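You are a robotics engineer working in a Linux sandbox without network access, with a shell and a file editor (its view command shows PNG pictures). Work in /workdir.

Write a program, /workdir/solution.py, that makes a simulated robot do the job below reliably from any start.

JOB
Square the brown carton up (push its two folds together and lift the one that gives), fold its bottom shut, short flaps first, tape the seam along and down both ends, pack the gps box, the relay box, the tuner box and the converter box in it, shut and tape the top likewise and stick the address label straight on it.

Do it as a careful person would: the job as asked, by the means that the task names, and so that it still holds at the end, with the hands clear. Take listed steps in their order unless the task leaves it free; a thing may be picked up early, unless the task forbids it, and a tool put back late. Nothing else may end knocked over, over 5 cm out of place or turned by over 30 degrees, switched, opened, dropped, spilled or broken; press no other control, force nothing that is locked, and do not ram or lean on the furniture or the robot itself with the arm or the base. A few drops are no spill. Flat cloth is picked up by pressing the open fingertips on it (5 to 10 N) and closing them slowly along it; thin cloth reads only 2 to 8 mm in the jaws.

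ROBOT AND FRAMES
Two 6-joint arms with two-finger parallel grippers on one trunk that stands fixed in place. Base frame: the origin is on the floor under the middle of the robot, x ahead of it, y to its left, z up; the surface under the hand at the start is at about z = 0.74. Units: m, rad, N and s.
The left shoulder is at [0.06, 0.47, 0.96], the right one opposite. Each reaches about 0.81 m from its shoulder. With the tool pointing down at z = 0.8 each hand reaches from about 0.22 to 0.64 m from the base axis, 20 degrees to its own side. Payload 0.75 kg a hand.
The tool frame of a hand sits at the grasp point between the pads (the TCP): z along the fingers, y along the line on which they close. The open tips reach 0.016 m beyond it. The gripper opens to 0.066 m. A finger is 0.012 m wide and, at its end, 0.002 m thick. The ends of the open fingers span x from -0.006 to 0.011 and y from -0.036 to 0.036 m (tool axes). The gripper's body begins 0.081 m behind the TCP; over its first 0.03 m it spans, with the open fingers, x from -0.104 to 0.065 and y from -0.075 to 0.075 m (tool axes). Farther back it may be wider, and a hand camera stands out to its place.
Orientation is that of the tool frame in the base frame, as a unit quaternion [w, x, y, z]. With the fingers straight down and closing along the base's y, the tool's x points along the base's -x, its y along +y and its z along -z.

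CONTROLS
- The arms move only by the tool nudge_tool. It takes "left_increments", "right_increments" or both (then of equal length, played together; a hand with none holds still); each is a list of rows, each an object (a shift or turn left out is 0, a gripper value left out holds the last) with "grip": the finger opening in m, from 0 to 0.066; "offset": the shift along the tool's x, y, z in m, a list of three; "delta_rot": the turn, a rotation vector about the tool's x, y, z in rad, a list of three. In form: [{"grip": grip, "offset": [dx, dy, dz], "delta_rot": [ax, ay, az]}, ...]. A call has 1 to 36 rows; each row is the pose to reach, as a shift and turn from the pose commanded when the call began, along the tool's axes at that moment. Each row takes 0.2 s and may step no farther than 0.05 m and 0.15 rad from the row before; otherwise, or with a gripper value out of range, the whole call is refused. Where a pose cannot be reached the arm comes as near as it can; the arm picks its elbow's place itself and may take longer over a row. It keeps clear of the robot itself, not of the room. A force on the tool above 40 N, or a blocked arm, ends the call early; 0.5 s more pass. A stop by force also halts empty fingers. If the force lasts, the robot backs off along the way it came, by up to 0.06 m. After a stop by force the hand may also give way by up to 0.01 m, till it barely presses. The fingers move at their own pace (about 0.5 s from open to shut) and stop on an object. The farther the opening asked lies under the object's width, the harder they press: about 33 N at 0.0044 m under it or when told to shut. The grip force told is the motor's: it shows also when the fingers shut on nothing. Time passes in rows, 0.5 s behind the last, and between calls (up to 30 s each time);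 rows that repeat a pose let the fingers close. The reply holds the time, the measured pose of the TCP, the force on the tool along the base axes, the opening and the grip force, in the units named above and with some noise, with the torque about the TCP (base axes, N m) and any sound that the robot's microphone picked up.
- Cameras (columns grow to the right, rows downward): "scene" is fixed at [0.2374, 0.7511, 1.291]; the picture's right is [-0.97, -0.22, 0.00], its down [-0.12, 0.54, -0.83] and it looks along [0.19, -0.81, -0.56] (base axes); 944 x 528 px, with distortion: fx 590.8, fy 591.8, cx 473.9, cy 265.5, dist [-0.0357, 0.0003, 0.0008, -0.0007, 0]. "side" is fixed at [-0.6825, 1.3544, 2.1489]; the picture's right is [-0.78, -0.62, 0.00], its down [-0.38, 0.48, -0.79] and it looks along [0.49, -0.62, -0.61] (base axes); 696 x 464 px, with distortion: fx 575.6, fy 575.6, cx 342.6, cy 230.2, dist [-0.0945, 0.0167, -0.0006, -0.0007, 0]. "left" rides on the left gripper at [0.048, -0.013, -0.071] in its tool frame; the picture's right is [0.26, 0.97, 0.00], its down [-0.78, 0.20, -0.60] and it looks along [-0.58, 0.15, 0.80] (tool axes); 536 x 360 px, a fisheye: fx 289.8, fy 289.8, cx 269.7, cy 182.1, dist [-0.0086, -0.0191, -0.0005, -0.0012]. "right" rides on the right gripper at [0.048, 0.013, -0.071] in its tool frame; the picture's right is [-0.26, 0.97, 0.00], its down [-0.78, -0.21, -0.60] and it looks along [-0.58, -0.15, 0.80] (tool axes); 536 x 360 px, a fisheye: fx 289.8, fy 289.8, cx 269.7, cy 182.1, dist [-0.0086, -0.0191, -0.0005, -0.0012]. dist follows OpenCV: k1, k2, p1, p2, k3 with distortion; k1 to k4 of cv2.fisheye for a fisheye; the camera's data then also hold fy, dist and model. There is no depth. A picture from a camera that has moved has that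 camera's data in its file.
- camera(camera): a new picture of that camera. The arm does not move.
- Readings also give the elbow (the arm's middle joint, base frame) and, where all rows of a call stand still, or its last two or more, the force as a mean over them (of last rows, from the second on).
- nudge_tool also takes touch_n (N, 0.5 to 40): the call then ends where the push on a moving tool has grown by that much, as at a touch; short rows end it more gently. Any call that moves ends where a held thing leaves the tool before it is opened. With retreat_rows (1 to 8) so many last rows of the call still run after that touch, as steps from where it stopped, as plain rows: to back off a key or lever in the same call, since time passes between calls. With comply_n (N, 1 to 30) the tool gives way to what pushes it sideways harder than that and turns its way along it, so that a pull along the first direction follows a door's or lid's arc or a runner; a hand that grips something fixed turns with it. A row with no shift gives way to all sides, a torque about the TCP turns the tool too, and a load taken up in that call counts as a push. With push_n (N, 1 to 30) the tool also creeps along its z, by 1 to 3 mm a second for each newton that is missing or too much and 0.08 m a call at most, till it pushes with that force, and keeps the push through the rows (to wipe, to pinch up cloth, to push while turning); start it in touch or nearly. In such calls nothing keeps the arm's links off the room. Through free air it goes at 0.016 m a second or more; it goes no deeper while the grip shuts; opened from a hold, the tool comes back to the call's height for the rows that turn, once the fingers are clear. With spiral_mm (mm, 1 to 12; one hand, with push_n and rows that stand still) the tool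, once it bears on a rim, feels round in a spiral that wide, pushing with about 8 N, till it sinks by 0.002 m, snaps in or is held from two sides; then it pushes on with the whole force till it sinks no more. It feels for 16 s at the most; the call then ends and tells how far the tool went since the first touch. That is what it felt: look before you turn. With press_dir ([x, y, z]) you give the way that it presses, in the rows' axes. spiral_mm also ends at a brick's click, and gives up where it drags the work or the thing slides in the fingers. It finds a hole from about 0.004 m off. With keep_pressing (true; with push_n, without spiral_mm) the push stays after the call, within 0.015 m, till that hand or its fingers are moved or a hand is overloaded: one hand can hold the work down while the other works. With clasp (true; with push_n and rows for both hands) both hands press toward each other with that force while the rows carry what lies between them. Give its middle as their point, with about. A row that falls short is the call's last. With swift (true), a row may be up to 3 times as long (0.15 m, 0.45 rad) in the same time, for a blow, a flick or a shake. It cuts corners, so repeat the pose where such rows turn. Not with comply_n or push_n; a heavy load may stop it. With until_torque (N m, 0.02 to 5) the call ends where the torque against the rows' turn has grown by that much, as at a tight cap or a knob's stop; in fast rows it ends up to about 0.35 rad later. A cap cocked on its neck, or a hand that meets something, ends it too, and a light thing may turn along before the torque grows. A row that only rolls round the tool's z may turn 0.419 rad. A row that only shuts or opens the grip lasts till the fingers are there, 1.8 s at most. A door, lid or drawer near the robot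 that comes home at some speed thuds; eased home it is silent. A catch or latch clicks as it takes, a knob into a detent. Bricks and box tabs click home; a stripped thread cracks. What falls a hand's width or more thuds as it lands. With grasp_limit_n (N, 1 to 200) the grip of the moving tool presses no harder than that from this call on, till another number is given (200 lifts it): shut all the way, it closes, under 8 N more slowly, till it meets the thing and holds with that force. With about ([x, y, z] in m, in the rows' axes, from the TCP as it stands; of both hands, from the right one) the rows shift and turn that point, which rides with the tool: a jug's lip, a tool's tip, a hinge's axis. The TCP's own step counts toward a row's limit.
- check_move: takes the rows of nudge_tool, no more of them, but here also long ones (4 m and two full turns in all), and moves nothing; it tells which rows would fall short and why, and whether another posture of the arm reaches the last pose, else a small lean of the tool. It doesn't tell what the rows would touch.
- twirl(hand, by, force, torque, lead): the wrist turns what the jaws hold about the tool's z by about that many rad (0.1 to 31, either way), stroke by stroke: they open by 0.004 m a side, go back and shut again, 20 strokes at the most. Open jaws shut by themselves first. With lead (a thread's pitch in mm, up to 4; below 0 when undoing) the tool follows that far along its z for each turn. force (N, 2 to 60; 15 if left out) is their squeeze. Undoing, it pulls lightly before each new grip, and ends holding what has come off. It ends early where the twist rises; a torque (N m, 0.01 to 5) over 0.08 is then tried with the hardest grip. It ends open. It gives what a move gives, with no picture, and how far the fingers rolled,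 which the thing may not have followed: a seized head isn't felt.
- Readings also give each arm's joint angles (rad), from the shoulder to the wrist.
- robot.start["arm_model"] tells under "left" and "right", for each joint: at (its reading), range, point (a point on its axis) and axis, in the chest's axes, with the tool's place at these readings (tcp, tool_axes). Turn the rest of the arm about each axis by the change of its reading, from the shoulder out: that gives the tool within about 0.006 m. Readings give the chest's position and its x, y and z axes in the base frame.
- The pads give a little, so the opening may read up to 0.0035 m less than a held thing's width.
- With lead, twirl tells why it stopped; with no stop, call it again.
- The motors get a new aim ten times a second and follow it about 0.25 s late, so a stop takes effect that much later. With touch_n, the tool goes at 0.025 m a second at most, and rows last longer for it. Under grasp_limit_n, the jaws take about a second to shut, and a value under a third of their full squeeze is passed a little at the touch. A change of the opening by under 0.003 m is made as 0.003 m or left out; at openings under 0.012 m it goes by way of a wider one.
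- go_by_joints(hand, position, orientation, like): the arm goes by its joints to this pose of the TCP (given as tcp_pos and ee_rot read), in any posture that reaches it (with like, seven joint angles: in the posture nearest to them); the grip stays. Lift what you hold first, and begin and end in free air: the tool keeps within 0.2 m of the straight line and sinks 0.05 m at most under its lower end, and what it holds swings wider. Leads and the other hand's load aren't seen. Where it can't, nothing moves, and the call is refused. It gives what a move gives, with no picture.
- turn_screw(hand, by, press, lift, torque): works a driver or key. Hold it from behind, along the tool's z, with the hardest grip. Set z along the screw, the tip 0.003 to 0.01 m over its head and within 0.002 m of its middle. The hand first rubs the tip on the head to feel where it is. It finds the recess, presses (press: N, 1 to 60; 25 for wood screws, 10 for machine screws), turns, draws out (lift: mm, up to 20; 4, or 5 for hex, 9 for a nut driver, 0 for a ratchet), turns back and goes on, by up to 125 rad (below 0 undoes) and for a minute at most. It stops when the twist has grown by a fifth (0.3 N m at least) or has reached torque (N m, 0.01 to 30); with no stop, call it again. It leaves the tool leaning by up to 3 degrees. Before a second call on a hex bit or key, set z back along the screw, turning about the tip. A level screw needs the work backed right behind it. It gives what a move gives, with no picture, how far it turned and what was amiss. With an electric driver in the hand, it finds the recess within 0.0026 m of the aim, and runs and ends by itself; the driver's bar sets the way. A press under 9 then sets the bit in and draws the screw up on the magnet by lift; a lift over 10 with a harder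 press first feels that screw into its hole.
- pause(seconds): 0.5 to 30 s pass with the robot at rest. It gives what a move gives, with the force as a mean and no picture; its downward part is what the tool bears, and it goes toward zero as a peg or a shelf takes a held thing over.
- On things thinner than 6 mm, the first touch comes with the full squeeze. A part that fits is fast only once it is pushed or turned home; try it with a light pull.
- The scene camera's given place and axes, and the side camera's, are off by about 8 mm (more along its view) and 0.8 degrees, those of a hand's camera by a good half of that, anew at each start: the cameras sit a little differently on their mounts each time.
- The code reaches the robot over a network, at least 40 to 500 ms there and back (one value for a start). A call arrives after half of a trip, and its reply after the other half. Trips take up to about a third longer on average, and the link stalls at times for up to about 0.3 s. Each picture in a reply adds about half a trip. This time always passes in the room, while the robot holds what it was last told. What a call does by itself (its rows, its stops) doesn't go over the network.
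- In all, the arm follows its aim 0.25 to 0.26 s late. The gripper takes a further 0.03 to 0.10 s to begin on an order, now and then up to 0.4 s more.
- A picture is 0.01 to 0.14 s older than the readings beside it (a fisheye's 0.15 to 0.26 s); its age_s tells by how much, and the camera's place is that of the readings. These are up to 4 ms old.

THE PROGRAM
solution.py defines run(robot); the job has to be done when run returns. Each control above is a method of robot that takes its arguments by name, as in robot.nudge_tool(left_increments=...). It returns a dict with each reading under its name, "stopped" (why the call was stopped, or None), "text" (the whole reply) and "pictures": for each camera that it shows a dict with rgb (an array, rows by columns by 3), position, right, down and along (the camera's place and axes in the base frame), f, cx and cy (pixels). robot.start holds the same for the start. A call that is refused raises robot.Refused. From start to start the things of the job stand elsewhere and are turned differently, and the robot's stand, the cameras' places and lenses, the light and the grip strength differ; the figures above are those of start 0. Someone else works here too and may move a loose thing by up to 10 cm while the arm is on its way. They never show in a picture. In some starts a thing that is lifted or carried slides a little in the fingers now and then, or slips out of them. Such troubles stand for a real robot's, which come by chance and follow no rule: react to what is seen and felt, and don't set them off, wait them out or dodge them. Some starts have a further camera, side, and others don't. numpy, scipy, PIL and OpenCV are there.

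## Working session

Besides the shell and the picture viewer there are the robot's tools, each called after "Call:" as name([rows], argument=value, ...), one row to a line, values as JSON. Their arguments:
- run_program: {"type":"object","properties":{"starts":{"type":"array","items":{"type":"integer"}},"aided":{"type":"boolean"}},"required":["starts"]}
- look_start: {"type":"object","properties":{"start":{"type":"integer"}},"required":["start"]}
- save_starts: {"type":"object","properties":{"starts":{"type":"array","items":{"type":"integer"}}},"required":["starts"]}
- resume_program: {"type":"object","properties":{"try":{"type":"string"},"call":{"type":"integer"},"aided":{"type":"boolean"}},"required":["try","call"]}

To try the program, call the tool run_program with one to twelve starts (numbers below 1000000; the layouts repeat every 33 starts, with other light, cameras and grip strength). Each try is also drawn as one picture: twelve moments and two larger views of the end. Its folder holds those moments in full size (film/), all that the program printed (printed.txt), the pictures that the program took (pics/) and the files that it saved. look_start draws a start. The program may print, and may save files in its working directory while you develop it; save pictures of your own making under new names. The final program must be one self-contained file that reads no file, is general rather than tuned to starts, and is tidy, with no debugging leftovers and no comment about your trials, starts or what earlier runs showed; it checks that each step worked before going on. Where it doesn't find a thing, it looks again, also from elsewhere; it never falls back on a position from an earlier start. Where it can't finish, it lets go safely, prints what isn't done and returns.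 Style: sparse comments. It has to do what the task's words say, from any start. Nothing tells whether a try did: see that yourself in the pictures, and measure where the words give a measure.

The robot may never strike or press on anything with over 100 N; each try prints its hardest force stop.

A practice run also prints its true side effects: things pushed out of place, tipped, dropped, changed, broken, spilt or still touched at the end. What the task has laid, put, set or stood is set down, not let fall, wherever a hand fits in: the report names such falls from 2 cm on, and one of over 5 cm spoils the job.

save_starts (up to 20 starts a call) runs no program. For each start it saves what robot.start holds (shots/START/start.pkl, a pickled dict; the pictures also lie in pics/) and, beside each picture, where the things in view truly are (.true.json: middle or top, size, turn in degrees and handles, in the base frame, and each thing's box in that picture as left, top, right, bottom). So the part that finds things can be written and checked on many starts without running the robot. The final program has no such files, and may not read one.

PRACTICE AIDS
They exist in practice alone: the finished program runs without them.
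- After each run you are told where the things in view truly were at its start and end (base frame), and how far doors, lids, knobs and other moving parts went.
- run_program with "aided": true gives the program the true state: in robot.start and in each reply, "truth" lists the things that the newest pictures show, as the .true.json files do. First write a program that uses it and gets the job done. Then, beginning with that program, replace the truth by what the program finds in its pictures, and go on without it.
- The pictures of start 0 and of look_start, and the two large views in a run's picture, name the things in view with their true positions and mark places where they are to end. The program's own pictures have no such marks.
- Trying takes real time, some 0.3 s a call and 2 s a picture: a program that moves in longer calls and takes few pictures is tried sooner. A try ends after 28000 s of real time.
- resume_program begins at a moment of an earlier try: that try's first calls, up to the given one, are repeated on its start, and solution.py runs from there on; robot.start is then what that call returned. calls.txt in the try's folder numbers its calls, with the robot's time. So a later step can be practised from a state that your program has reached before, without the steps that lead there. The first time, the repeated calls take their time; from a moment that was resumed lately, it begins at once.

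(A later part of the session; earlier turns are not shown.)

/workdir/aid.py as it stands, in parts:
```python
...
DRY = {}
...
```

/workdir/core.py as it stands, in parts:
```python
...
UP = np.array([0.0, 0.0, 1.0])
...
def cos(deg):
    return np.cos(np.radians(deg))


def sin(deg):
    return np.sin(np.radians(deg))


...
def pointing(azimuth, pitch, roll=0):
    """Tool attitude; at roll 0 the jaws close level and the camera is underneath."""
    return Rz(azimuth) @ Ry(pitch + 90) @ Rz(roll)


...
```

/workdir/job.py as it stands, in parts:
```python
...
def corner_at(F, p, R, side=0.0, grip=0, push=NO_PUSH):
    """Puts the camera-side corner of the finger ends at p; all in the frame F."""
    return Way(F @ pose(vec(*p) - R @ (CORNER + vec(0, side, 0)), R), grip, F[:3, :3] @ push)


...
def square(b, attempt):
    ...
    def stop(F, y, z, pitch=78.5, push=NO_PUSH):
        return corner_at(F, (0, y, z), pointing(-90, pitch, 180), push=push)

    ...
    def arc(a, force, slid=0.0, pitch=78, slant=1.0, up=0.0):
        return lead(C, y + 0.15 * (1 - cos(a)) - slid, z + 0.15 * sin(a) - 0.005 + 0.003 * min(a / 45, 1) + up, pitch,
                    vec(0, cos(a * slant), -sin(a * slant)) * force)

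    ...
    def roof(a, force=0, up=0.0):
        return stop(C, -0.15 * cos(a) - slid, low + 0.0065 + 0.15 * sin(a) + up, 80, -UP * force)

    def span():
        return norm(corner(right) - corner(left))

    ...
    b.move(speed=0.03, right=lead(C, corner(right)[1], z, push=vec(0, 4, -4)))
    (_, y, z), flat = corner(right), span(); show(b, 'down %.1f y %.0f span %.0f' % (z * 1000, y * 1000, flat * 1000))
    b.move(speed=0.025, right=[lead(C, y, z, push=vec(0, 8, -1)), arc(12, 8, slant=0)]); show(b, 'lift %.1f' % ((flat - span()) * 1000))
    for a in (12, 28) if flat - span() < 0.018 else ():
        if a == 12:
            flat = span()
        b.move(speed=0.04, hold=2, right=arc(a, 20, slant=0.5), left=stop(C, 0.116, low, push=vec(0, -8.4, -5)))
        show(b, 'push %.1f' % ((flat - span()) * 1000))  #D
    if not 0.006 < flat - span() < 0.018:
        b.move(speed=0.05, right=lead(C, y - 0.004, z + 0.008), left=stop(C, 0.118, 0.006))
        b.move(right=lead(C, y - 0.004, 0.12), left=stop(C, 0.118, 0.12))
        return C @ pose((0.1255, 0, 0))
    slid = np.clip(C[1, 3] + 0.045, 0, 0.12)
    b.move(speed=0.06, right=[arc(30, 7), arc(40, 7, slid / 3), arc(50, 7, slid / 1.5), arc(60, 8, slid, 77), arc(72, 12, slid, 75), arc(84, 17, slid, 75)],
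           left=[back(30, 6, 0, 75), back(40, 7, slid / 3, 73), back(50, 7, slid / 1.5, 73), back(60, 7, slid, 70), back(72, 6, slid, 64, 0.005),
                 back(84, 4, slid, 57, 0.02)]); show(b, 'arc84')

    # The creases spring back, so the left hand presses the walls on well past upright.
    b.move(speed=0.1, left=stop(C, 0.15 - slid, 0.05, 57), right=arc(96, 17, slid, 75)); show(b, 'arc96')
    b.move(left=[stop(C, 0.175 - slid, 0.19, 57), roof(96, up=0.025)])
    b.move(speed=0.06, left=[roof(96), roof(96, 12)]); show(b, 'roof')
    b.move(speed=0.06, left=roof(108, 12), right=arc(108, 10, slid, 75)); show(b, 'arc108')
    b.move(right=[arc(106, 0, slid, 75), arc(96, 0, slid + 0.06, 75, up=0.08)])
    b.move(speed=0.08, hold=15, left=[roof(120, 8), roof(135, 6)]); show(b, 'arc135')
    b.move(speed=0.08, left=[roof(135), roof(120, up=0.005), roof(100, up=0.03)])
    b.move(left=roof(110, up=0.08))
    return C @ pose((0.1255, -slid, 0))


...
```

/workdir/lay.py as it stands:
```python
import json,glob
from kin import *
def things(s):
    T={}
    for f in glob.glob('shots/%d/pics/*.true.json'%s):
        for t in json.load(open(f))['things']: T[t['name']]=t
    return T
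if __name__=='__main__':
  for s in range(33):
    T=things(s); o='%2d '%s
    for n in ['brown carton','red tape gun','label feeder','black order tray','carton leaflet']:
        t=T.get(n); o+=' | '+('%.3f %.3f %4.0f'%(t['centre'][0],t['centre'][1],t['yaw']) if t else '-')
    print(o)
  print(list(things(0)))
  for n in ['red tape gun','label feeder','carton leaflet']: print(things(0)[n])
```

Call:
run_program(starts=[9,6,10,1,15,23], aided=true)

```text
start 9: the program ran to its end; ended at 169 s after 81 calls; force stops 0; side effects: pc carton right is still touched; picture: runs/131_start9/film.png
truly, at the start (base frame, m): brown carton middle [0.496, 0.02, 0.742], turned -86.0 degrees; gps box middle [0.508, 0.242, 0.76], turned 17.0 degrees; brown carton inside top [0.452, 0.017, 0.818], turned -86.0 degrees; relay box middle [0.592, 0.275, 0.757], turned 17.0 degrees; tuner box middle [0.47, 0.359, 0.756], turned 17.0 degrees; converter box middle [0.558, 0.392, 0.762], turned 17.0 degrees; address label middle [0.41, -0.482, 0.815], turned -100.0 degrees; brown carton back bottom flap middle [0.418, -0.135, 0.751], turned to 0.0 degrees (shut 90.0, open 0.0); brown carton front bottom flap middle [0.407, 0.014, 0.742], turned to 0.0 degrees (shut 90.0, open 0.0); brown carton left bottom flap middle [0.409, 0.049, 0.748], turned to 0.0 degrees (shut 90.0, open 0.0); brown carton back wall middle [0.506, -0.129, 0.751], turned to 178.0 degrees (shut 90.0, open 0.0); brown carton left wall middle [0.494, 0.055, 0.748], turned to 2.0 degrees (shut 90.0, open 0.0); brown carton back top flap middle [0.595, -0.123, 0.751], turned to 0.0 degrees (shut 90.0, open 0.0); black order tray middle [0.532, 0.32, 0.747], turned 17.0 degrees; red tape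 gun middle [0.559, -0.29, 0.769], turned -7.0 degrees; brown carton left top flap middle [0.578, 0.061, 0.748], turned to 0.0 degrees (shut 90.0, open 0.0)
truly, at the end (base frame, m): brown carton middle [0.449, -0.036, 0.742], turned -85.0 degrees; gps box middle [0.508, 0.242, 0.76], turned 17.0 degrees; brown carton inside top [0.404, -0.04, 0.818], turned -85.0 degrees; relay box middle [0.592, 0.275, 0.757], turned 17.0 degrees; tuner box middle [0.47, 0.359, 0.756], turned 17.0 degrees; converter box middle [0.558, 0.392, 0.762], turned 17.0 degrees; address label middle [0.41, -0.482, 0.815], turned -100.0 degrees; brown carton left wall middle [0.438, 0.083, 0.818], turned to 95.8 degrees (shut 90.0, open 0.0); brown carton right wall middle [0.458, -0.14, 0.818], turned to 95.8 degrees (shut 90.0, open 0.0); brown carton left top flap middle [0.522, 0.091, 0.818], turned to 0.0 degrees (shut 90.0, open 0.0); brown carton left bottom flap middle [0.353, 0.075, 0.818], turned to 0.0 degrees (shut 90.0, open 0.0); brown carton right bottom flap middle [0.374, -0.148, 0.818], turned to 0.0 degrees (shut 90.0, open 0.0); brown carton back wall middle [0.447, -0.021, 0.895], turned to 84.2 degrees (shut 90.0, open 0.0); brown carton right top flap middle [0.543, -0.132, 0.818], turned to -0.0 degrees (shut 90.0, open 0.0); brown carton back bottom flap middle [0.359, -0.029, 0.895], turned to 0.1 degrees (shut 90.0, open 0.0); brown carton back top flap middle [0.536, -0.013, 0.895], turned to 0.1 degrees (shut 90.0, open 0.0)
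truly, parts that move: brown carton back bottom flap turns from 90 (shut) to 0 (open) degrees: 0 at the start, 0 to 0.1 on the way, 0.1 at the end; brown carton front bottom flap turns from 90 (shut) to 0 (open) degrees: 0 at the start, 0 to 0.2 on the way, 0.1 at the end; brown carton left bottom flap turns from 90 (shut) to 0 (open) degrees: 0 at the start, 0 to 0 on the way, 0 at the end; brown carton back wall turns from 90 (shut) to 0 (open) degrees: 178 at the start, 84.2 to 178 on the way, 84.2 at the end; brown carton left wall turns from 90 (shut) to 0 (open) degrees: 2 at the start, 2 to 95.8 on the way, 95.8 at the end; brown carton back top flap turns from 90 (shut) to 0 (open) degrees: 0 at the start, 0 to 0.1 on the way, 0.1 at the end; brown carton left top flap turns from 90 (shut) to 0 (open) degrees: 0 at the start, 0 to 0 on the way, 0 at the end; brown carton front top flap turns from 90 (shut) to 0 (open) degrees: 0 at the start, 0 to 0.1 on the way, 0.1 at the end
arc84 [80 t167] l2,0,4 F4,0,-4 r-2,8,2 F-3,-6,19 | lw=90 449,-37,756 y-85 t7
arc96 [81 t169] l0,0,0 F4,-3,-4 r-1,5,0 F-4,-2,17 | lw=96 449,-36,742 y-85 t0
['442,run', '1569,run', '1535,make_square', '1002,advance', '1535,<lambda>', '1122,square', '296,move', '318,leg', '186,follow', '181,need'] <run_path>.Failed: the left hand cannot reach [ 0.443 -0.016  0.938]

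start 6: the program ran to its end; ended at 122 s after 69 calls; force stops 0; side effects: pc carton right is still touched; picture: runs/131_start6/film.png
truly, at the start (base frame, m): brown carton middle [0.452, 0.061, 0.742], turned -92.0 degrees; gps box middle [0.571, 0.326, 0.76], turned 72.0 degrees; brown carton inside top [0.407, 0.063, 0.818], turned -92.0 degrees; relay box middle [0.592, 0.414, 0.757], turned 72.0 degrees; tuner box middle [0.454, 0.362, 0.756], turned 72.0 degrees; converter box middle [0.476, 0.452, 0.762], turned 72.0 degrees; address label middle [0.421, -0.525, 0.815], turned -96.0 degrees; black order tray middle [0.521, 0.39, 0.747], turned 72.0 degrees; brown carton back bottom flap middle [0.357, -0.085, 0.751], turned to 0.0 degrees (shut 90.0, open 0.0); brown carton right bottom flap middle [0.359, -0.12, 0.744], turned to -0.0 degrees (shut 90.0, open 0.0); brown carton front bottom flap middle [0.363, 0.065, 0.742], turned to 0.0 degrees (shut 90.0, open 0.0); brown carton left bottom flap middle [0.368, 0.099, 0.748], turned to 0.0 degrees (shut 90.0, open 0.0); brown carton back wall middle [0.446, -0.089, 0.751], turned to 178.0 degrees (shut 90.0, open 0.0); brown carton left wall middle [0.453, 0.096, 0.748], turned to 2.0 degrees (shut 90.0, open 0.0); brown carton left top flap middle [0.538, 0.093, 0.748], turned to 0.0 degrees (shut 90.0, open 0.0); brown carton back top flap middle [0.534, -0.092, 0.751], turned to 0.0 degrees (shut 90.0, open 0.0)
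truly, at the end (base frame, m): brown carton middle [0.447, -0.037, 0.742], turned -91.0 degrees; gps box middle [0.571, 0.326, 0.76], turned 72.0 degrees; brown carton inside top [0.402, -0.037, 0.818], turned -91.0 degrees; relay box middle [0.592, 0.414, 0.757], turned 72.0 degrees; tuner box middle [0.454, 0.362, 0.756], turned 72.0 degrees; converter box middle [0.476, 0.452, 0.762], turned 72.0 degrees; address label middle [0.421, -0.525, 0.815], turned -96.0 degrees; brown carton left wall middle [0.449, 0.082, 0.818], turned to 95.8 degrees (shut 90.0, open 0.0); brown carton right wall middle [0.445, -0.142, 0.818], turned to 95.8 degrees (shut 90.0, open 0.0); brown carton left top flap middle [0.534, 0.081, 0.818], turned to 0.0 degrees (shut 90.0, open 0.0); brown carton left bottom flap middle [0.364, 0.083, 0.818], turned to 0.0 degrees (shut 90.0, open 0.0); brown carton right bottom flap middle [0.36, -0.14, 0.818], turned to 0.0 degrees (shut 90.0, open 0.0); brown carton back wall middle [0.447, -0.022, 0.895], turned to 84.2 degrees (shut 90.0, open 0.0); brown carton right top flap middle [0.53, -0.143, 0.818], turned to -0.0 degrees (shut 90.0, open 0.0); brown carton back bottom flap middle [0.358, -0.021, 0.895], turned to 0.1 degrees (shut 90.0, open 0.0); brown carton back top flap middle [0.536, -0.024, 0.895], turned to 0.1 degrees (shut 90.0, open 0.0)
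truly, parts that move: brown carton back bottom flap turns from 90 (shut) to 0 (open) degrees: 0 at the start, 0 to 0.1 on the way, 0.1 at the end; brown carton right bottom flap turns from 90 (shut) to 0 (open) degrees: -0 at the start, -0 to -0 on the way, 0 at the end; brown carton front bottom flap turns from 90 (shut) to 0 (open) degrees: 0 at the start, 0 to 0.2 on the way, 0.1 at the end; brown carton left bottom flap turns from 90 (shut) to 0 (open) degrees: 0 at the start, 0 to 0 on the way, 0 at the end; brown carton back wall turns from 90 (shut) to 0 (open) degrees: 178 at the start, 84.2 to 178 on the way, 84.2 at the end; brown carton left wall turns from 90 (shut) to 0 (open) degrees: 2 at the start, 2 to 95.8 on the way, 95.8 at the end; brown carton left top flap turns from 90 (shut) to 0 (open) degrees: 0 at the start, 0 to 0 on the way, 0 at the end; brown carton back top flap turns from 90 (shut) to 0 (open) degrees: 0 at the start, 0 to 0.1 on the way, 0.1 at the end
arc84 [68 t120] l2,0,4 F5,0,-4 r-2,7,2 F-4,-6,16 | lw=90 447,-40,756 y-91 t7
arc96 [69 t122] l0,-1,1 F4,-2,-2 r0,3,1 F-4,-2,17 | lw=96 447,-37,742 y-91 t0
['442,run', '1569,run', '1535,make_square', '1002,advance', '1535,<lambda>', '1122,square', '296,move', '318,leg', '186,follow', '181,need'] <run_path>.Failed: the left hand cannot reach [ 0.449 -0.016  0.939]

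start 10: the program ran to its end; ended at 140 s after 68 calls; force stops 0; side effects: pc carton right is still touched; picture: runs/131_start10/film.png
truly, at the start (base frame, m): brown carton middle [0.401, 0.036, 0.742], turned -80.0 degrees; gps box middle [0.456, 0.405, 0.76], turned -167.0 degrees; brown carton inside top [0.357, 0.028, 0.818], turned -80.0 degrees; relay box middle [0.37, 0.376, 0.757], turned -167.0 degrees; tuner box middle [0.486, 0.285, 0.756], turned -167.0 degrees; converter box middle [0.397, 0.258, 0.762], turned -167.0 degrees; address label middle [0.373, -0.498, 0.815], turned -95.0 degrees; black order tray middle [0.427, 0.328, 0.747], turned -167.0 degrees; brown carton left top flap middle [0.478, 0.086, 0.748], turned to 0.0 degrees (shut 90.0, open 0.0); brown carton back bottom flap middle [0.341, -0.127, 0.751], turned to 0.0 degrees (shut 90.0, open 0.0); brown carton front bottom flap middle [0.314, 0.02, 0.742], turned to 0.0 degrees (shut 90.0, open 0.0); brown carton left bottom flap middle [0.311, 0.055, 0.748], turned to 0.0 degrees (shut 90.0, open 0.0); brown carton left wall middle [0.395, 0.071, 0.748], turned to 2.0 degrees (shut 90.0, open 0.0); brown carton back wall middle [0.428, -0.111, 0.751], turned to 178.0 degrees (shut 90.0, open 0.0); brown carton front top flap middle [0.488, 0.052, 0.742], turned to 0.0 degrees (shut 90.0, open 0.0); blue cloth middle [0.78, 0.425, 0.762], its own corners [[0.7, 0.465, 0.749], [0.725, 0.435, 0.741], [0.827, 0.326, 0.741], [0.773, 0.508, 0.746]], 21% lying open
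truly, at the end (base frame, m): brown carton middle [0.442, -0.047, 0.742], turned -88.0 degrees; gps box middle [0.456, 0.405, 0.76], turned -167.0 degrees; brown carton inside top [0.397, -0.048, 0.818], turned -88.0 degrees; relay box middle [0.37, 0.376, 0.757], turned -167.0 degrees; tuner box middle [0.486, 0.285, 0.756], turned -167.0 degrees; converter box middle [0.397, 0.258, 0.762], turned -167.0 degrees; address label middle [0.373, -0.498, 0.815], turned -95.0 degrees; brown carton left wall middle [0.438, 0.074, 0.818], turned to 96.8 degrees (shut 90.0, open 0.0); brown carton right wall middle [0.445, -0.15, 0.818], turned to 96.8 degrees (shut 90.0, open 0.0); brown carton left top flap middle [0.523, 0.077, 0.818], turned to 0.0 degrees (shut 90.0, open 0.0); brown carton left bottom flap middle [0.353, 0.071, 0.818], turned to 0.0 degrees (shut 90.0, open 0.0); brown carton right bottom flap middle [0.36, -0.152, 0.818], turned to -0.0 degrees (shut 90.0, open 0.0); brown carton back wall middle [0.442, -0.029, 0.894], turned to 83.2 degrees (shut 90.0, open 0.0); brown carton right top flap middle [0.53, -0.147, 0.818], turned to -0.0 degrees (shut 90.0, open 0.0); brown carton back bottom flap middle [0.353, -0.032, 0.894], turned to 0.1 degrees (shut 90.0, open 0.0); brown carton back top flap middle [0.53, -0.026, 0.894], turned to 0.1 degrees (shut 90.0, open 0.0)
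truly, parts that move: brown carton left top flap turns from 90 (shut) to 0 (open) degrees: 0 at the start, 0 to 0 on the way, 0 at the end; brown carton back bottom flap turns from 90 (shut) to 0 (open) degrees: 0 at the start, 0 to 0.1 on the way, 0.1 at the end; brown carton front bottom flap turns from 90 (shut) to 0 (open) degrees: 0 at the start, 0 to 0.2 on the way, 0.2 at the end; brown carton left bottom flap turns from 90 (shut) to 0 (open) degrees: 0 at the start, 0 to 0 on the way, 0 at the end; brown carton left wall turns from 90 (shut) to 0 (open) degrees: 2 at the start, 2 to 96.8 on the way, 96.8 at the end; brown carton back wall turns from 90 (shut) to 0 (open) degrees: 178 at the start, 83.2 to 178 on the way, 83.2 at the end; brown carton front top flap turns from 90 (shut) to 0 (open) degrees: 0 at the start, 0 to 0.1 on the way, 0.1 at the end; brown carton back top flap turns from 90 (shut) to 0 (open) degrees: 0 at the start, 0 to 0.1 on the way, 0.1 at the end
arc84 [67 t138] l2,1,2 F6,-1,-4 r-2,6,1 F-2,-5,16 | lw=92 442,-48,757 y-88 t8
arc96 [68 t140] l1,-2,2 F5,-3,-2 r0,3,0 F-3,-2,16 | lw=97 442,-47,742 y-88 t0
['442,run', '1569,run', '1535,make_square', '1002,advance', '1535,<lambda>', '1122,square', '296,move', '318,leg', '186,follow', '181,need'] <run_path>.Failed: the left hand cannot reach [ 0.447 -0.016  0.937]

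start 1: the program ran to its end; ended at 148 s after 80 calls; force stops 0; side effects: pc carton right is still touched; picture: runs/131_start1/film.png
truly, at the start (base frame, m): brown carton middle [0.462, 0.041, 0.742], turned -86.0 degrees; gps box middle [0.508, 0.296, 0.76], turned 106.0 degrees; brown carton inside top [0.418, 0.038, 0.818], turned -86.0 degrees; relay box middle [0.475, 0.381, 0.757], turned 106.0 degrees; tuner box middle [0.39, 0.26, 0.756], turned 106.0 degrees; converter box middle [0.358, 0.347, 0.762], turned 106.0 degrees; address label middle [0.335, -0.519, 0.815], turned -104.0 degrees; black order tray middle [0.43, 0.321, 0.747], turned 106.0 degrees; brown carton left bottom flap middle [0.375, 0.07, 0.748], turned to 0.0 degrees (shut 90.0, open 0.0); brown carton left wall middle [0.459, 0.076, 0.748], turned to 2.0 degrees (shut 90.0, open 0.0); brown carton front bottom flap middle [0.373, 0.034, 0.742], turned to 0.0 degrees (shut 90.0, open 0.0); brown carton left top flap middle [0.544, 0.083, 0.748], turned to 0.0 degrees (shut 90.0, open 0.0); brown carton back bottom flap middle [0.385, -0.115, 0.751], turned to 0.0 degrees (shut 90.0, open 0.0); brown carton front top flap middle [0.551, 0.048, 0.742], turned to 0.0 degrees (shut 90.0, open 0.0); brown carton back wall middle [0.474, -0.108, 0.751], turned to 178.0 degrees (shut 90.0, open 0.0); red tape gun middle [0.431, -0.304, 0.769], turned -2.0 degrees
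truly, at the end (base frame, m): brown carton middle [0.454, -0.034, 0.742], turned -85.0 degrees; gps box middle [0.508, 0.296, 0.76], turned 106.0 degrees; brown carton inside top [0.41, -0.038, 0.818], turned -85.0 degrees; relay box middle [0.475, 0.381, 0.757], turned 106.0 degrees; tuner box middle [0.39, 0.26, 0.756], turned 106.0 degrees; converter box middle [0.358, 0.347, 0.762], turned 106.0 degrees; address label middle [0.335, -0.519, 0.815], turned -104.0 degrees; brown carton left wall middle [0.443, 0.085, 0.818], turned to 95.4 degrees (shut 90.0, open 0.0); brown carton right wall middle [0.464, -0.138, 0.818], turned to 95.4 degrees (shut 90.0, open 0.0); brown carton left top flap middle [0.528, 0.093, 0.818], turned to 0.0 degrees (shut 90.0, open 0.0); brown carton left bottom flap middle [0.359, 0.077, 0.818], turned to 0.0 degrees (shut 90.0, open 0.0); brown carton right bottom flap middle [0.379, -0.146, 0.818], turned to 0.0 degrees (shut 90.0, open 0.0); brown carton back wall middle [0.453, -0.019, 0.895], turned to 84.6 degrees (shut 90.0, open 0.0); brown carton right top flap middle [0.548, -0.13, 0.818], turned to -0.0 degrees (shut 90.0, open 0.0); brown carton back bottom flap middle [0.364, -0.028, 0.895], turned to 0.0 degrees (shut 90.0, open 0.0); brown carton back top flap middle [0.541, -0.011, 0.895], turned to 0.0 degrees (shut 90.0, open 0.0)
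truly, parts that move: brown carton left bottom flap turns from 90 (shut) to 0 (open) degrees: 0 at the start, 0 to 0 on the way, 0 at the end; brown carton left wall turns from 90 (shut) to 0 (open) degrees: 2 at the start, 2 to 95.4 on the way, 95.4 at the end; brown carton front bottom flap turns from 90 (shut) to 0 (open) degrees: 0 at the start, 0 to 0.4 on the way, 0.4 at the end; brown carton left top flap turns from 90 (shut) to 0 (open) degrees: 0 at the start, 0 to 0 on the way, 0 at the end; brown carton back bottom flap turns from 90 (shut) to 0 (open) degrees: 0 at the start, 0 to 0 on the way, 0 at the end; brown carton front top flap turns from 90 (shut) to 0 (open) degrees: 0 at the start, 0 to 0.1 on the way, 0.1 at the end; brown carton back wall turns from 90 (shut) to 0 (open) degrees: 178 at the start, 84.6 to 178 on the way, 84.6 at the end; brown carton back top flap turns from 90 (shut) to 0 (open) degrees: 0 at the start, 0 to 0 on the way, 0 at the end
arc84 [79 t147] l2,2,2 F5,0,-3 r-2,8,2 F-2,-6,17 | lw=91 454,-36,756 y-85 t8
arc96 [80 t148] l0,0,0 F5,-2,-2 r-1,5,1 F-4,-3,18 | lw=95 454,-34,742 y-85 t0
['442,run', '1569,run', '1535,make_square', '1002,advance', '1535,<lambda>', '1122,square', '296,move', '318,leg', '186,follow', '181,need'] <run_path>.Failed: the left hand cannot reach [0.454 0.002 0.938]

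start 15: the program ran to its end; ended at 130 s after 68 calls; force stops 0; side effects: pc carton right is still touched; picture: runs/131_start15/film.png
truly, at the start (base frame, m): brown carton middle [0.408, -0.063, 0.742], turned -90.0 degrees; gps box middle [0.401, 0.335, 0.76], turned -178.0 degrees; brown carton inside top [0.363, -0.063, 0.818], turned -90.0 degrees; relay box middle [0.311, 0.325, 0.757], turned -178.0 degrees; tuner box middle [0.408, 0.212, 0.756], turned -178.0 degrees; converter box middle [0.315, 0.203, 0.762], turned -178.0 degrees; address label middle [0.342, -0.578, 0.815], turned -90.0 degrees; brown carton back bottom flap middle [0.319, -0.213, 0.751], turned to 0.0 degrees (shut 90.0, open 0.0); brown carton back wall middle [0.408, -0.213, 0.751], turned to 178.0 degrees (shut 90.0, open 0.0); brown carton front bottom flap middle [0.319, -0.063, 0.742], turned to 0.0 degrees (shut 90.0, open 0.0); brown carton left bottom flap middle [0.323, -0.028, 0.748], turned to 0.0 degrees (shut 90.0, open 0.0); brown carton left wall middle [0.408, -0.028, 0.748], turned to 2.0 degrees (shut 90.0, open 0.0); brown carton back top flap middle [0.497, -0.213, 0.751], turned to 0.0 degrees (shut 90.0, open 0.0); brown carton front top flap middle [0.497, -0.063, 0.742], turned to 0.0 degrees (shut 90.0, open 0.0); brown carton left top flap middle [0.493, -0.028, 0.748], turned to 0.0 degrees (shut 90.0, open 0.0); black order tray middle [0.358, 0.266, 0.747], turned -178.0 degrees
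truly, at the end (base frame, m): brown carton middle [0.442, -0.034, 0.742], turned -88.0 degrees; gps box middle [0.401, 0.335, 0.76], turned -178.0 degrees; brown carton inside top [0.398, -0.035, 0.818], turned -88.0 degrees; relay box middle [0.311, 0.325, 0.757], turned -178.0 degrees; tuner box middle [0.408, 0.212, 0.756], turned -178.0 degrees; converter box middle [0.315, 0.203, 0.762], turned -178.0 degrees; address label middle [0.342, -0.578, 0.815], turned -90.0 degrees; brown carton left wall middle [0.438, 0.087, 0.818], turned to 96.5 degrees (shut 90.0, open 0.0); brown carton right wall middle [0.446, -0.137, 0.818], turned to 96.5 degrees (shut 90.0, open 0.0); brown carton left top flap middle [0.523, 0.09, 0.818], turned to 0.0 degrees (shut 90.0, open 0.0); brown carton left bottom flap middle [0.353, 0.083, 0.818], turned to 0.0 degrees (shut 90.0, open 0.0); brown carton right bottom flap middle [0.362, -0.14, 0.818], turned to 0.0 degrees (shut 90.0, open 0.0); brown carton back wall middle [0.442, -0.016, 0.894], turned to 83.5 degrees (shut 90.0, open 0.0); brown carton right top flap middle [0.531, -0.133, 0.818], turned to -0.0 degrees (shut 90.0, open 0.0); brown carton back bottom flap middle [0.353, -0.02, 0.894], turned to 0.1 degrees (shut 90.0, open 0.0); brown carton back top flap middle [0.531, -0.013, 0.894], turned to 0.1 degrees (shut 90.0, open 0.0)
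truly, parts that move: brown carton back bottom flap turns from 90 (shut) to 0 (open) degrees: 0 at the start, 0 to 0.1 on the way, 0.1 at the end; brown carton back wall turns from 90 (shut) to 0 (open) degrees: 178 at the start, 83.5 to 178 on the way, 83.5 at the end; brown carton front bottom flap turns from 90 (shut) to 0 (open) degrees: 0 at the start, 0 to 0.1 on the way, 0 at the end; brown carton left bottom flap turns from 90 (shut) to 0 (open) degrees: 0 at the start, 0 to 0 on the way, 0 at the end; brown carton left wall turns from 90 (shut) to 0 (open) degrees: 2 at the start, 2 to 96.5 on the way, 96.5 at the end; brown carton back top flap turns from 90 (shut) to 0 (open) degrees: 0 at the start, 0 to 0.1 on the way, 0.1 at the end; brown carton front top flap turns from 90 (shut) to 0 (open) degrees: 0 at the start, 0 to 0.1 on the way, 0.1 at the end; brown carton left top flap turns from 90 (shut) to 0 (open) degrees: 0 at the start, 0 to 0 on the way, 0 at the end
arc84 [67 t128] l2,2,3 F4,0,-4 r-2,6,2 F-2,-7,16 | lw=92 443,-35,756 y-88 t8
arc96 [68 t130] l2,0,2 F5,-2,-3 r-1,4,1 F-2,-2,18 | lw=96 442,-34,742 y-88 t0
['442,run', '1569,run', '1535,make_square', '1002,advance', '1535,<lambda>', '1122,square', '296,move', '318,leg', '186,follow', '181,need'] <run_path>.Failed: the left hand cannot reach [ 0.447 -0.016  0.936]

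start 23: the program ran to its end; ended at 133 s after 68 calls; force stops 0; side effects: pc carton right is still touched; picture: runs/131_start23/film.png
truly, at the start (base frame, m): brown carton middle [0.362, 0.028, 0.742], turned -66.0 degrees; gps box middle [0.419, 0.431, 0.76], turned -136.0 degrees; brown carton inside top [0.321, 0.01, 0.818], turned -66.0 degrees; relay box middle [0.36, 0.363, 0.757], turned -136.0 degrees; tuner box middle [0.507, 0.345, 0.756], turned -136.0 degrees; converter box middle [0.445, 0.275, 0.762], turned -136.0 degrees; address label middle [0.327, -0.485, 0.815], turned -113.0 degrees; brown carton back wall middle [0.423, -0.109, 0.751], turned to 178.0 degrees (shut 90.0, open 0.0); brown carton back bottom flap middle [0.342, -0.145, 0.751], turned to 0.0 degrees (shut 90.0, open 0.0); brown carton front bottom flap middle [0.281, -0.008, 0.742], turned to 0.0 degrees (shut 90.0, open 0.0); brown carton left wall middle [0.348, 0.06, 0.748], turned to 2.0 degrees (shut 90.0, open 0.0); brown carton left bottom flap middle [0.27, 0.026, 0.748], turned to 0.0 degrees (shut 90.0, open 0.0); black order tray middle [0.434, 0.351, 0.747], turned -136.0 degrees; brown carton left top flap middle [0.426, 0.094, 0.748], turned to 0.0 degrees (shut 90.0, open 0.0); brown carton back top flap middle [0.504, -0.073, 0.751], turned to 0.0 degrees (shut 90.0, open 0.0); brown carton front top flap middle [0.444, 0.064, 0.742], turned to 0.0 degrees (shut 90.0, open 0.0)
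truly, at the end (base frame, m): brown carton middle [0.432, -0.028, 0.742], turned -96.0 degrees; gps box middle [0.419, 0.431, 0.76], turned -136.0 degrees; brown carton inside top [0.388, -0.023, 0.818], turned -96.0 degrees; relay box middle [0.36, 0.363, 0.757], turned -136.0 degrees; tuner box middle [0.507, 0.345, 0.756], turned -136.0 degrees; converter box middle [0.445, 0.275, 0.762], turned -136.0 degrees; address label middle [0.327, -0.485, 0.815], turned -113.0 degrees; brown carton left wall middle [0.444, 0.09, 0.818], turned to 94.6 degrees (shut 90.0, open 0.0); brown carton right wall middle [0.421, -0.133, 0.819], turned to 94.6 degrees (shut 90.0, open 0.0); brown carton left top flap middle [0.529, 0.081, 0.818], turned to 0.0 degrees (shut 90.0, open 0.0); brown carton left bottom flap middle [0.36, 0.099, 0.818], turned to 0.0 degrees (shut 90.0, open 0.0); brown carton right bottom flap middle [0.337, -0.124, 0.818], turned to -0.0 degrees (shut 90.0, open 0.0); brown carton back wall middle [0.433, -0.015, 0.895], turned to 85.4 degrees (shut 90.0, open 0.0); brown carton right top flap middle [0.506, -0.141, 0.818], turned to -0.0 degrees (shut 90.0, open 0.0); brown carton back bottom flap middle [0.345, -0.006, 0.895], turned to 0.1 degrees (shut 90.0, open 0.0); brown carton back top flap middle [0.522, -0.025, 0.895], turned to 0.1 degrees (shut 90.0, open 0.0)
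truly, parts that move: brown carton back wall turns from 90 (shut) to 0 (open) degrees: 178 at the start, 85.4 to 178 on the way, 85.4 at the end; brown carton back bottom flap turns from 90 (shut) to 0 (open) degrees: 0 at the start, 0 to 0.1 on the way, 0.1 at the end; brown carton front bottom flap turns from 90 (shut) to 0 (open) degrees: 0 at the start, 0 to 0.4 on the way, 0.3 at the end; brown carton left wall turns from 90 (shut) to 0 (open) degrees: 2 at the start, 2 to 94.6 on the way, 94.6 at the end; brown carton left bottom flap turns from 90 (shut) to 0 (open) degrees: 0 at the start, 0 to 0 on the way, 0 at the end; brown carton left top flap turns from 90 (shut) to 0 (open) degrees: 0 at the start, 0 to 0 on the way, 0 at the end; brown carton back top flap turns from 90 (shut) to 0 (open) degrees: 0 at the start, 0 to 0.1 on the way, 0.1 at the end; brown carton front top flap turns from 90 (shut) to 0 (open) degrees: 0 at the start, 0 to 0.1 on the way, 0.1 at the end
arc84 [67 t131] l0,-2,1 F6,1,-3 r0,7,2 F-3,-7,17 | lw=90 432,-31,757 y-96 t8
arc96 [68 t133] l2,0,-1 F2,-2,-3 r0,4,0 F-3,-3,17 | lw=95 432,-28,742 y-96 t0
['442,run', '1569,run', '1535,make_square', '1002,advance', '1535,<lambda>', '1122,square', '296,move', '318,leg', '186,follow', '181,need'] <run_path>.Failed: the left hand cannot reach [ 0.44  -0.016  0.937]
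```

```bash
cd /workdir && cat > /tmp/p.py <<'E'
s=open('job.py').read()
s=s.replace("return stop(C, -0.15 * cos(a) - slid, low + 0.0065 + 0.15 * sin(a) + up, 80, -UP * force)",
"return corner_at(C, (0, -0.15 * cos(a) - slid, low + 0.012 + 0.15 * sin(a) + up), pointing(-70, 60, 180), push=-UP * force)")
s=s.replace("left=roof(108, 12), right=arc(108, 10, slid, 75))","left=[roof(104, 15), roof(112, 15)], right=[arc(104, 14, slid, 75), arc(112, 8, slid, 75)])")
s=s.replace("[roof(96), roof(96, 12)]","[roof(96), roof(96, 15)]").replace("[arc(106, 0, slid, 75), arc(96, 0, slid + 0.06, 75, up=0.08)]","[arc(110, 0, slid, 75), arc(100, 0, slid + 0.06, 75, up=0.08)]")
s=s.replace("left=[roof(120, 8), roof(135, 6)]","left=[roof(124, 10), roof(135, 6)]")
s=s.replace("    if not 0.006 < flat - span() < 0.018:","    if not 0.006 < flat - span() < 0.018 and not DRY:")
open('job.py','w').write(s)
E
python3 /tmp/p.py; N=2 ./go; NEAR=0.025 LOW=-0.01 python3 dry.py 1 9 6 10 2 24 15 23 | cut -c1-200
```

```text
1 t107 l M12.9@84 q5 2.74@81 r M12.5@44 q5 2.26@15 ymin -0.51@19 gun 
9 t107 l M13.4@42 q5 2.75@80 r M12.8@42 q5 2.26@15 ymin -0.51@19 gun 
6 t106 l M12.9@82 q5 2.65@79 r M12.0@42 q5 2.26@15 ymin -0.51@19 gun 
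10 t107 l M12.9@84 q5 2.65@80 r M11.8@45 q5 2.26@15 ymin -0.51@19 gun 
2 t108 l M14.1@43 q5 2.80@37 r M11.7@43 q5 2.26@15 ymin -0.51@19 gun 
24 t107 l M13.7@43 q5 2.65@80 r M11.7@43 q5 2.30@37 ymin -0.51@19 gun 
15 t107 l M13.4@42 q5 2.64@80 r M11.6@86 q5 2.26@15 ymin -0.51@19 gun 
23 t108 l M12.9@84 q5 2.89@37 r M12.0@43 q5 2.26@15 ymin -0.51@19 gun 
```

```bash
cd /workdir && ./go && LOW=-0.01 python3 dry.py 9 | cut -c1-200
```

```text
9 t765 l M13.4@42 q5 2.75@80 r M13.8@755 q5 2.98@337 ymin -0.51@19 gun 12.4 12.7
```

Call:
run_program(starts=[9,6,23], aided=true)

```text
start 9: the program ran to its end; ended at 683 s after 312 calls; force stops 0; side effects: none; picture: runs/132_start9/film.png
truly, at the start (base frame, m): brown carton middle [0.496, 0.02, 0.742], turned -86.0 degrees; gps box middle [0.508, 0.242, 0.76], turned 17.0 degrees; brown carton inside top [0.452, 0.017, 0.818], turned -86.0 degrees; relay box middle [0.592, 0.275, 0.757], turned 17.0 degrees; tuner box middle [0.47, 0.359, 0.756], turned 17.0 degrees; converter box middle [0.558, 0.392, 0.762], turned 17.0 degrees; address label middle [0.41, -0.482, 0.815], turned -100.0 degrees; brown carton back bottom flap middle [0.418, -0.135, 0.751], turned to 0.0 degrees (shut 90.0, open 0.0); brown carton front bottom flap middle [0.407, 0.014, 0.742], turned to 0.0 degrees (shut 90.0, open 0.0); brown carton left bottom flap middle [0.409, 0.049, 0.748], turned to 0.0 degrees (shut 90.0, open 0.0); brown carton back wall middle [0.506, -0.129, 0.751], turned to 178.0 degrees (shut 90.0, open 0.0); brown carton left wall middle [0.494, 0.055, 0.748], turned to 2.0 degrees (shut 90.0, open 0.0); brown carton back top flap middle [0.595, -0.123, 0.751], turned to 0.0 degrees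 (shut 90.0, open 0.0); black order tray middle [0.532, 0.32, 0.747], turned 17.0 degrees; red tape gun middle [0.559, -0.29, 0.769], turned -7.0 degrees; brown carton left top flap middle [0.578, 0.061, 0.748], turned to 0.0 degrees (shut 90.0, open 0.0)
truly, at the end (base frame, m): brown carton middle [0.467, 0.019, 0.792], turned -95.0 degrees; gps box middle [0.426, 0.02, 0.76], turned -6.0 degrees; brown carton inside top [0.39, 0.026, 0.748], turned -95.0 degrees; relay box middle [0.422, 0.082, 0.76], turned 84.0 degrees; tuner box middle [0.47, 0.359, 0.756], turned 17.0 degrees; converter box middle [0.558, 0.392, 0.762], turned 17.0 degrees; address label middle [0.41, -0.482, 0.815], turned -100.0 degrees; black order tray middle [0.532, 0.32, 0.747], turned 17.0 degrees; brown carton left top flap middle [0.4, 0.139, 0.877], turned to 0.7 degrees (shut 90.0, open 0.0); brown carton left wall middle [0.4, 0.139, 0.792], turned to 91.6 degrees (shut 90.0, open 0.0); brown carton right top flap middle [0.381, -0.083, 0.877], turned to 1.3 degrees (shut 90.0, open 0.0); brown carton left bottom flap middle [0.395, 0.102, 0.746], turned to 89.8 degrees (shut 90.0, open 0.0); brown carton back top flap middle [0.315, 0.037, 0.881], turned to 1.3 degrees (shut 90.0, open 0.0); brown carton right wall middle [0.38, -0.083, 0.792], turned to 91.6 degrees (shut 90.0, open 0.0); brown carton front top flap middle [0.466, 0.019, 0.881], turned to 1.1 degrees (shut 90.0, open 0.0); brown carton back wall middle [0.314, 0.037, 0.792], turned to 88.4 degrees (shut 90.0, open 0.0)
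truly, parts that move: brown carton back bottom flap turns from 90 (shut) to 0 (open) degrees: 0 at the start, -0.2 to 90.4 on the way, 90.1 at the end; brown carton front bottom flap turns from 90 (shut) to 0 (open) degrees: 0 at the start, -0.6 to 90.4 on the way, 90.2 at the end; brown carton left bottom flap turns from 90 (shut) to 0 (open) degrees: 0 at the start, 0 to 147.7 on the way, 89.8 at the end; brown carton back wall turns from 90 (shut) to 0 (open) degrees: 178 at the start, 45 to 178 on the way, 88.4 at the end; brown carton left wall turns from 90 (shut) to 0 (open) degrees: 2 at the start, 2 to 135 on the way, 91.6 at the end; brown carton back top flap turns from 90 (shut) to 0 (open) degrees: 0 at the start, 0 to 3.4 on the way, 1.3 at the end; brown carton left top flap turns from 90 (shut) to 0 (open) degrees: 0 at the start, 0 to 2.3 on the way, 0.7 at the end; brown carton front top flap turns from 90 (shut) to 0 (open) degrees: 0 at the start, -1 to 2.5 on the way, 1.1 at the end
   find tuner box: ok (341 .64 .89) err 3,6,1 -0.7
   find tuner box: NONE (281 .96 .05) err 3,4,3 -1.0 TRULY tuner box
['442,run', '1569,run', '1551,fill', '1414,pack', '989,approach'] <run_path>.Failed: the tuner box does not stay where it was seen

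start 6: the program ran to its end; ended at 369 s after 174 calls; force stops 0; side effects: none; picture: runs/132_start6/film.png
truly, at the start (base frame, m): brown carton middle [0.452, 0.061, 0.742], turned -92.0 degrees; gps box middle [0.571, 0.326, 0.76], turned 72.0 degrees; brown carton inside top [0.407, 0.063, 0.818], turned -92.0 degrees; relay box middle [0.592, 0.414, 0.757], turned 72.0 degrees; tuner box middle [0.454, 0.362, 0.756], turned 72.0 degrees; converter box middle [0.476, 0.452, 0.762], turned 72.0 degrees; address label middle [0.421, -0.525, 0.815], turned -96.0 degrees; black order tray middle [0.521, 0.39, 0.747], turned 72.0 degrees; brown carton back bottom flap middle [0.357, -0.085, 0.751], turned to 0.0 degrees (shut 90.0, open 0.0); brown carton right bottom flap middle [0.359, -0.12, 0.744], turned to -0.0 degrees (shut 90.0, open 0.0); brown carton front bottom flap middle [0.363, 0.065, 0.742], turned to 0.0 degrees (shut 90.0, open 0.0); brown carton left bottom flap middle [0.368, 0.099, 0.748], turned to 0.0 degrees (shut 90.0, open 0.0); brown carton back wall middle [0.446, -0.089, 0.751], turned to 178.0 degrees (shut 90.0, open 0.0); brown carton left wall middle [0.453, 0.096, 0.748], turned to 2.0 degrees (shut 90.0, open 0.0); brown carton left top flap middle [0.538, 0.093, 0.748], turned to 0.0 degrees (shut 90.0, open 0.0); brown carton back top flap middle [0.534, -0.092, 0.751], turned to 0.0 degrees (shut 90.0, open 0.0)
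truly, at the end (base frame, m): brown carton middle [0.345, -0.122, 0.866], turned -43.0 degrees; gps box middle [0.571, 0.326, 0.76], turned 72.0 degrees; brown carton inside top [0.396, -0.065, 0.911], turned -43.0 degrees; relay box middle [0.592, 0.414, 0.757], turned 72.0 degrees; tuner box middle [0.454, 0.362, 0.756], turned 72.0 degrees; converter box middle [0.476, 0.452, 0.762], turned 72.0 degrees; address label middle [0.421, -0.525, 0.815], turned -96.0 degrees; brown carton left bottom flap middle [0.343, -0.018, 0.913], turned to 90.1 degrees (shut 90.0, open 0.0); brown carton front bottom flap middle [0.37, -0.093, 0.917], turned to 90.2 degrees (shut 90.0, open 0.0); brown carton left wall middle [0.316, 0.009, 0.866], turned to 88.0 degrees (shut 90.0, open 0.0); brown carton back bottom flap middle [0.426, -0.04, 0.917], turned to 90.3 degrees (shut 90.0, open 0.0); brown carton right bottom flap middle [0.453, -0.116, 0.913], turned to 90.3 degrees (shut 90.0, open 0.0); brown carton back wall middle [0.452, -0.012, 0.866], turned to 92.0 degrees (shut 90.0, open 0.0); brown carton left top flap middle [0.316, 0.009, 0.782], turned to -0.0 degrees (shut 90.0, open 0.0); brown carton front top flap middle [0.345, -0.121, 0.778], turned to 1.2 degrees (shut 90.0, open 0.0); brown carton back top flap middle [0.451, -0.013, 0.778], turned to 2.0 degrees (shut 90.0, open 0.0)
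truly, parts that move: brown carton back bottom flap turns from 90 (shut) to 0 (open) degrees: 0 at the start, -0.9 to 90.4 on the way, 90.3 at the end; brown carton right bottom flap turns from 90 (shut) to 0 (open) degrees: -0 at the start, -0.7 to 146.9 on the way, 90.3 at the end; brown carton front bottom flap turns from 90 (shut) to 0 (open) degrees: 0 at the start, -0.2 to 90.4 on the way, 90.2 at the end; brown carton left bottom flap turns from 90 (shut) to 0 (open) degrees: 0 at the start, -0.3 to 148 on the way, 90.1 at the end; brown carton back wall turns from 90 (shut) to 0 (open) degrees: 178 at the start, 45 to 178 on the way, 92 at the end; brown carton left wall turns from 90 (shut) to 0 (open) degrees: 2 at the start, 2 to 135 on the way, 88 at the end; brown carton left top flap turns from 90 (shut) to 0 (open) degrees: 0 at the start, 0 to 0 on the way, -0 at the end; brown carton back top flap turns from 90 (shut) to 0 (open) degrees: 0 at the start, -0.3 to 5.8 on the way, 2 at the end
seen taped bottom [174 t368] l3,3,-4 F0,0,-2 r0,1,-1 F0,1,-2 | ktf=2 ftf=1
== make_bottom [174 t368] l3,3,-4 F0,0,-2 r0,1,-1 F0,1,-2 |
['442,run', '1569,run', '1544,turn_over', '1002,advance', '1544,<lambda>', '1187,lay_down', '1177,swivel', '282,swing', '296,move', '311,leg', '181,need'] <run_path>.Failed: the right hand cannot reach [ 0.508 -0.163  0.979]

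start 23: the program ran to its end; ended at 903 s after 426 calls; force stops 0; side effects: none; picture: runs/132_start23/film.png
truly, at the start (base frame, m): brown carton middle [0.362, 0.028, 0.742], turned -66.0 degrees; gps box middle [0.419, 0.431, 0.76], turned -136.0 degrees; brown carton inside top [0.321, 0.01, 0.818], turned -66.0 degrees; relay box middle [0.36, 0.363, 0.757], turned -136.0 degrees; tuner box middle [0.507, 0.345, 0.756], turned -136.0 degrees; converter box middle [0.445, 0.275, 0.762], turned -136.0 degrees; address label middle [0.327, -0.485, 0.815], turned -113.0 degrees; brown carton back wall middle [0.423, -0.109, 0.751], turned to 178.0 degrees (shut 90.0, open 0.0); brown carton back bottom flap middle [0.342, -0.145, 0.751], turned to 0.0 degrees (shut 90.0, open 0.0); brown carton front bottom flap middle [0.281, -0.008, 0.742], turned to 0.0 degrees (shut 90.0, open 0.0); brown carton left wall middle [0.348, 0.06, 0.748], turned to 2.0 degrees (shut 90.0, open 0.0); brown carton left bottom flap middle [0.27, 0.026, 0.748], turned to 0.0 degrees (shut 90.0, open 0.0); black order tray middle [0.434, 0.351, 0.747], turned -136.0 degrees; brown carton left top flap middle [0.426, 0.094, 0.748], turned to 0.0 degrees (shut 90.0, open 0.0); brown carton back top flap middle [0.504, -0.073, 0.751], turned to 0.0 degrees (shut 90.0, open 0.0); brown carton front top flap middle [0.444, 0.064, 0.742], turned to 0.0 degrees (shut 90.0, open 0.0)
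truly, at the end (base frame, m): brown carton middle [0.451, 0.01, 0.792], turned -47.0 degrees; gps box middle [0.426, -0.02, 0.759], turned -136.0 degrees; brown carton inside top [0.395, -0.043, 0.748], turned -47.0 degrees; relay box middle [0.372, 0.017, 0.76], turned -44.0 degrees; tuner box middle [0.449, -0.073, 0.759], turned -48.0 degrees; converter box middle [0.427, -0.019, 0.793], turned -46.0 degrees; address label middle [0.44, -0.009, 0.845], turned 47.0 degrees; brown carton front top flap middle [0.423, -0.016, 0.843], turned to 90.3 degrees (shut 90.0, open 0.0); brown carton left top flap middle [0.347, 0.01, 0.839], turned to 90.5 degrees (shut 90.0, open 0.0); brown carton back top flap middle [0.37, -0.073, 0.843], turned to 90.1 degrees (shut 90.0, open 0.0); brown carton right top flap middle [0.447, -0.099, 0.839], turned to 90.3 degrees (shut 90.0, open 0.0); brown carton left wall middle [0.32, 0.037, 0.792], turned to 88.1 degrees (shut 90.0, open 0.0); brown carton front bottom flap middle [0.423, -0.016, 0.742], turned to 90.0 degrees (shut 90.0, open 0.0); brown carton right wall middle [0.473, -0.126, 0.792], turned to 88.1 degrees (shut 90.0, open 0.0); brown carton left bottom flap middle [0.347, 0.01, 0.745], turned to 89.7 degrees (shut 90.0, open 0.0); brown carton back wall middle [0.343, -0.099, 0.792], turned to 91.9 degrees (shut 90.0, open 0.0)
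truly, parts that move: brown carton back wall turns from 90 (shut) to 0 (open) degrees: 178 at the start, 45 to 178 on the way, 91.9 at the end; brown carton back bottom flap turns from 90 (shut) to 0 (open) degrees: 0 at the start, -0.8 to 90.4 on the way, 90 at the end; brown carton front bottom flap turns from 90 (shut) to 0 (open) degrees: 0 at the start, 0 to 90.4 on the way, 90 at the end; brown carton left wall turns from 90 (shut) to 0 (open) degrees: 2 at the start, 2 to 135 on the way, 88.1 at the end; brown carton left bottom flap turns from 90 (shut) to 0 (open) degrees: 0 at the start, -1.5 to 148.5 on the way, 89.7 at the end; brown carton left top flap turns from 90 (shut) to 0 (open) degrees: 0 at the start, -0.5 to 149.2 on the way, 90.5 at the end; brown carton back top flap turns from 90 (shut) to 0 (open) degrees: 0 at the start, 0 to 90.4 on the way, 90.1 at the end; brown carton front top flap turns from 90 (shut) to 0 (open) degrees: 0 at the start, -1.6 to 90.4 on the way, 90.3 at the end
   label down [45. 12. 21.] yaw 4 30 [-4.1568 45.8432]
   label out [38.  3.  4.] yaw 4 5 [0.8432 5.8432]
['442,run', '1569,run', '1561,address', '1493,smooth_label', '282,swing', '296,move', '311,leg', '181,need'] <run_path>.Failed: the right hand cannot reach [ 0.478 -0.055  0.941]
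```

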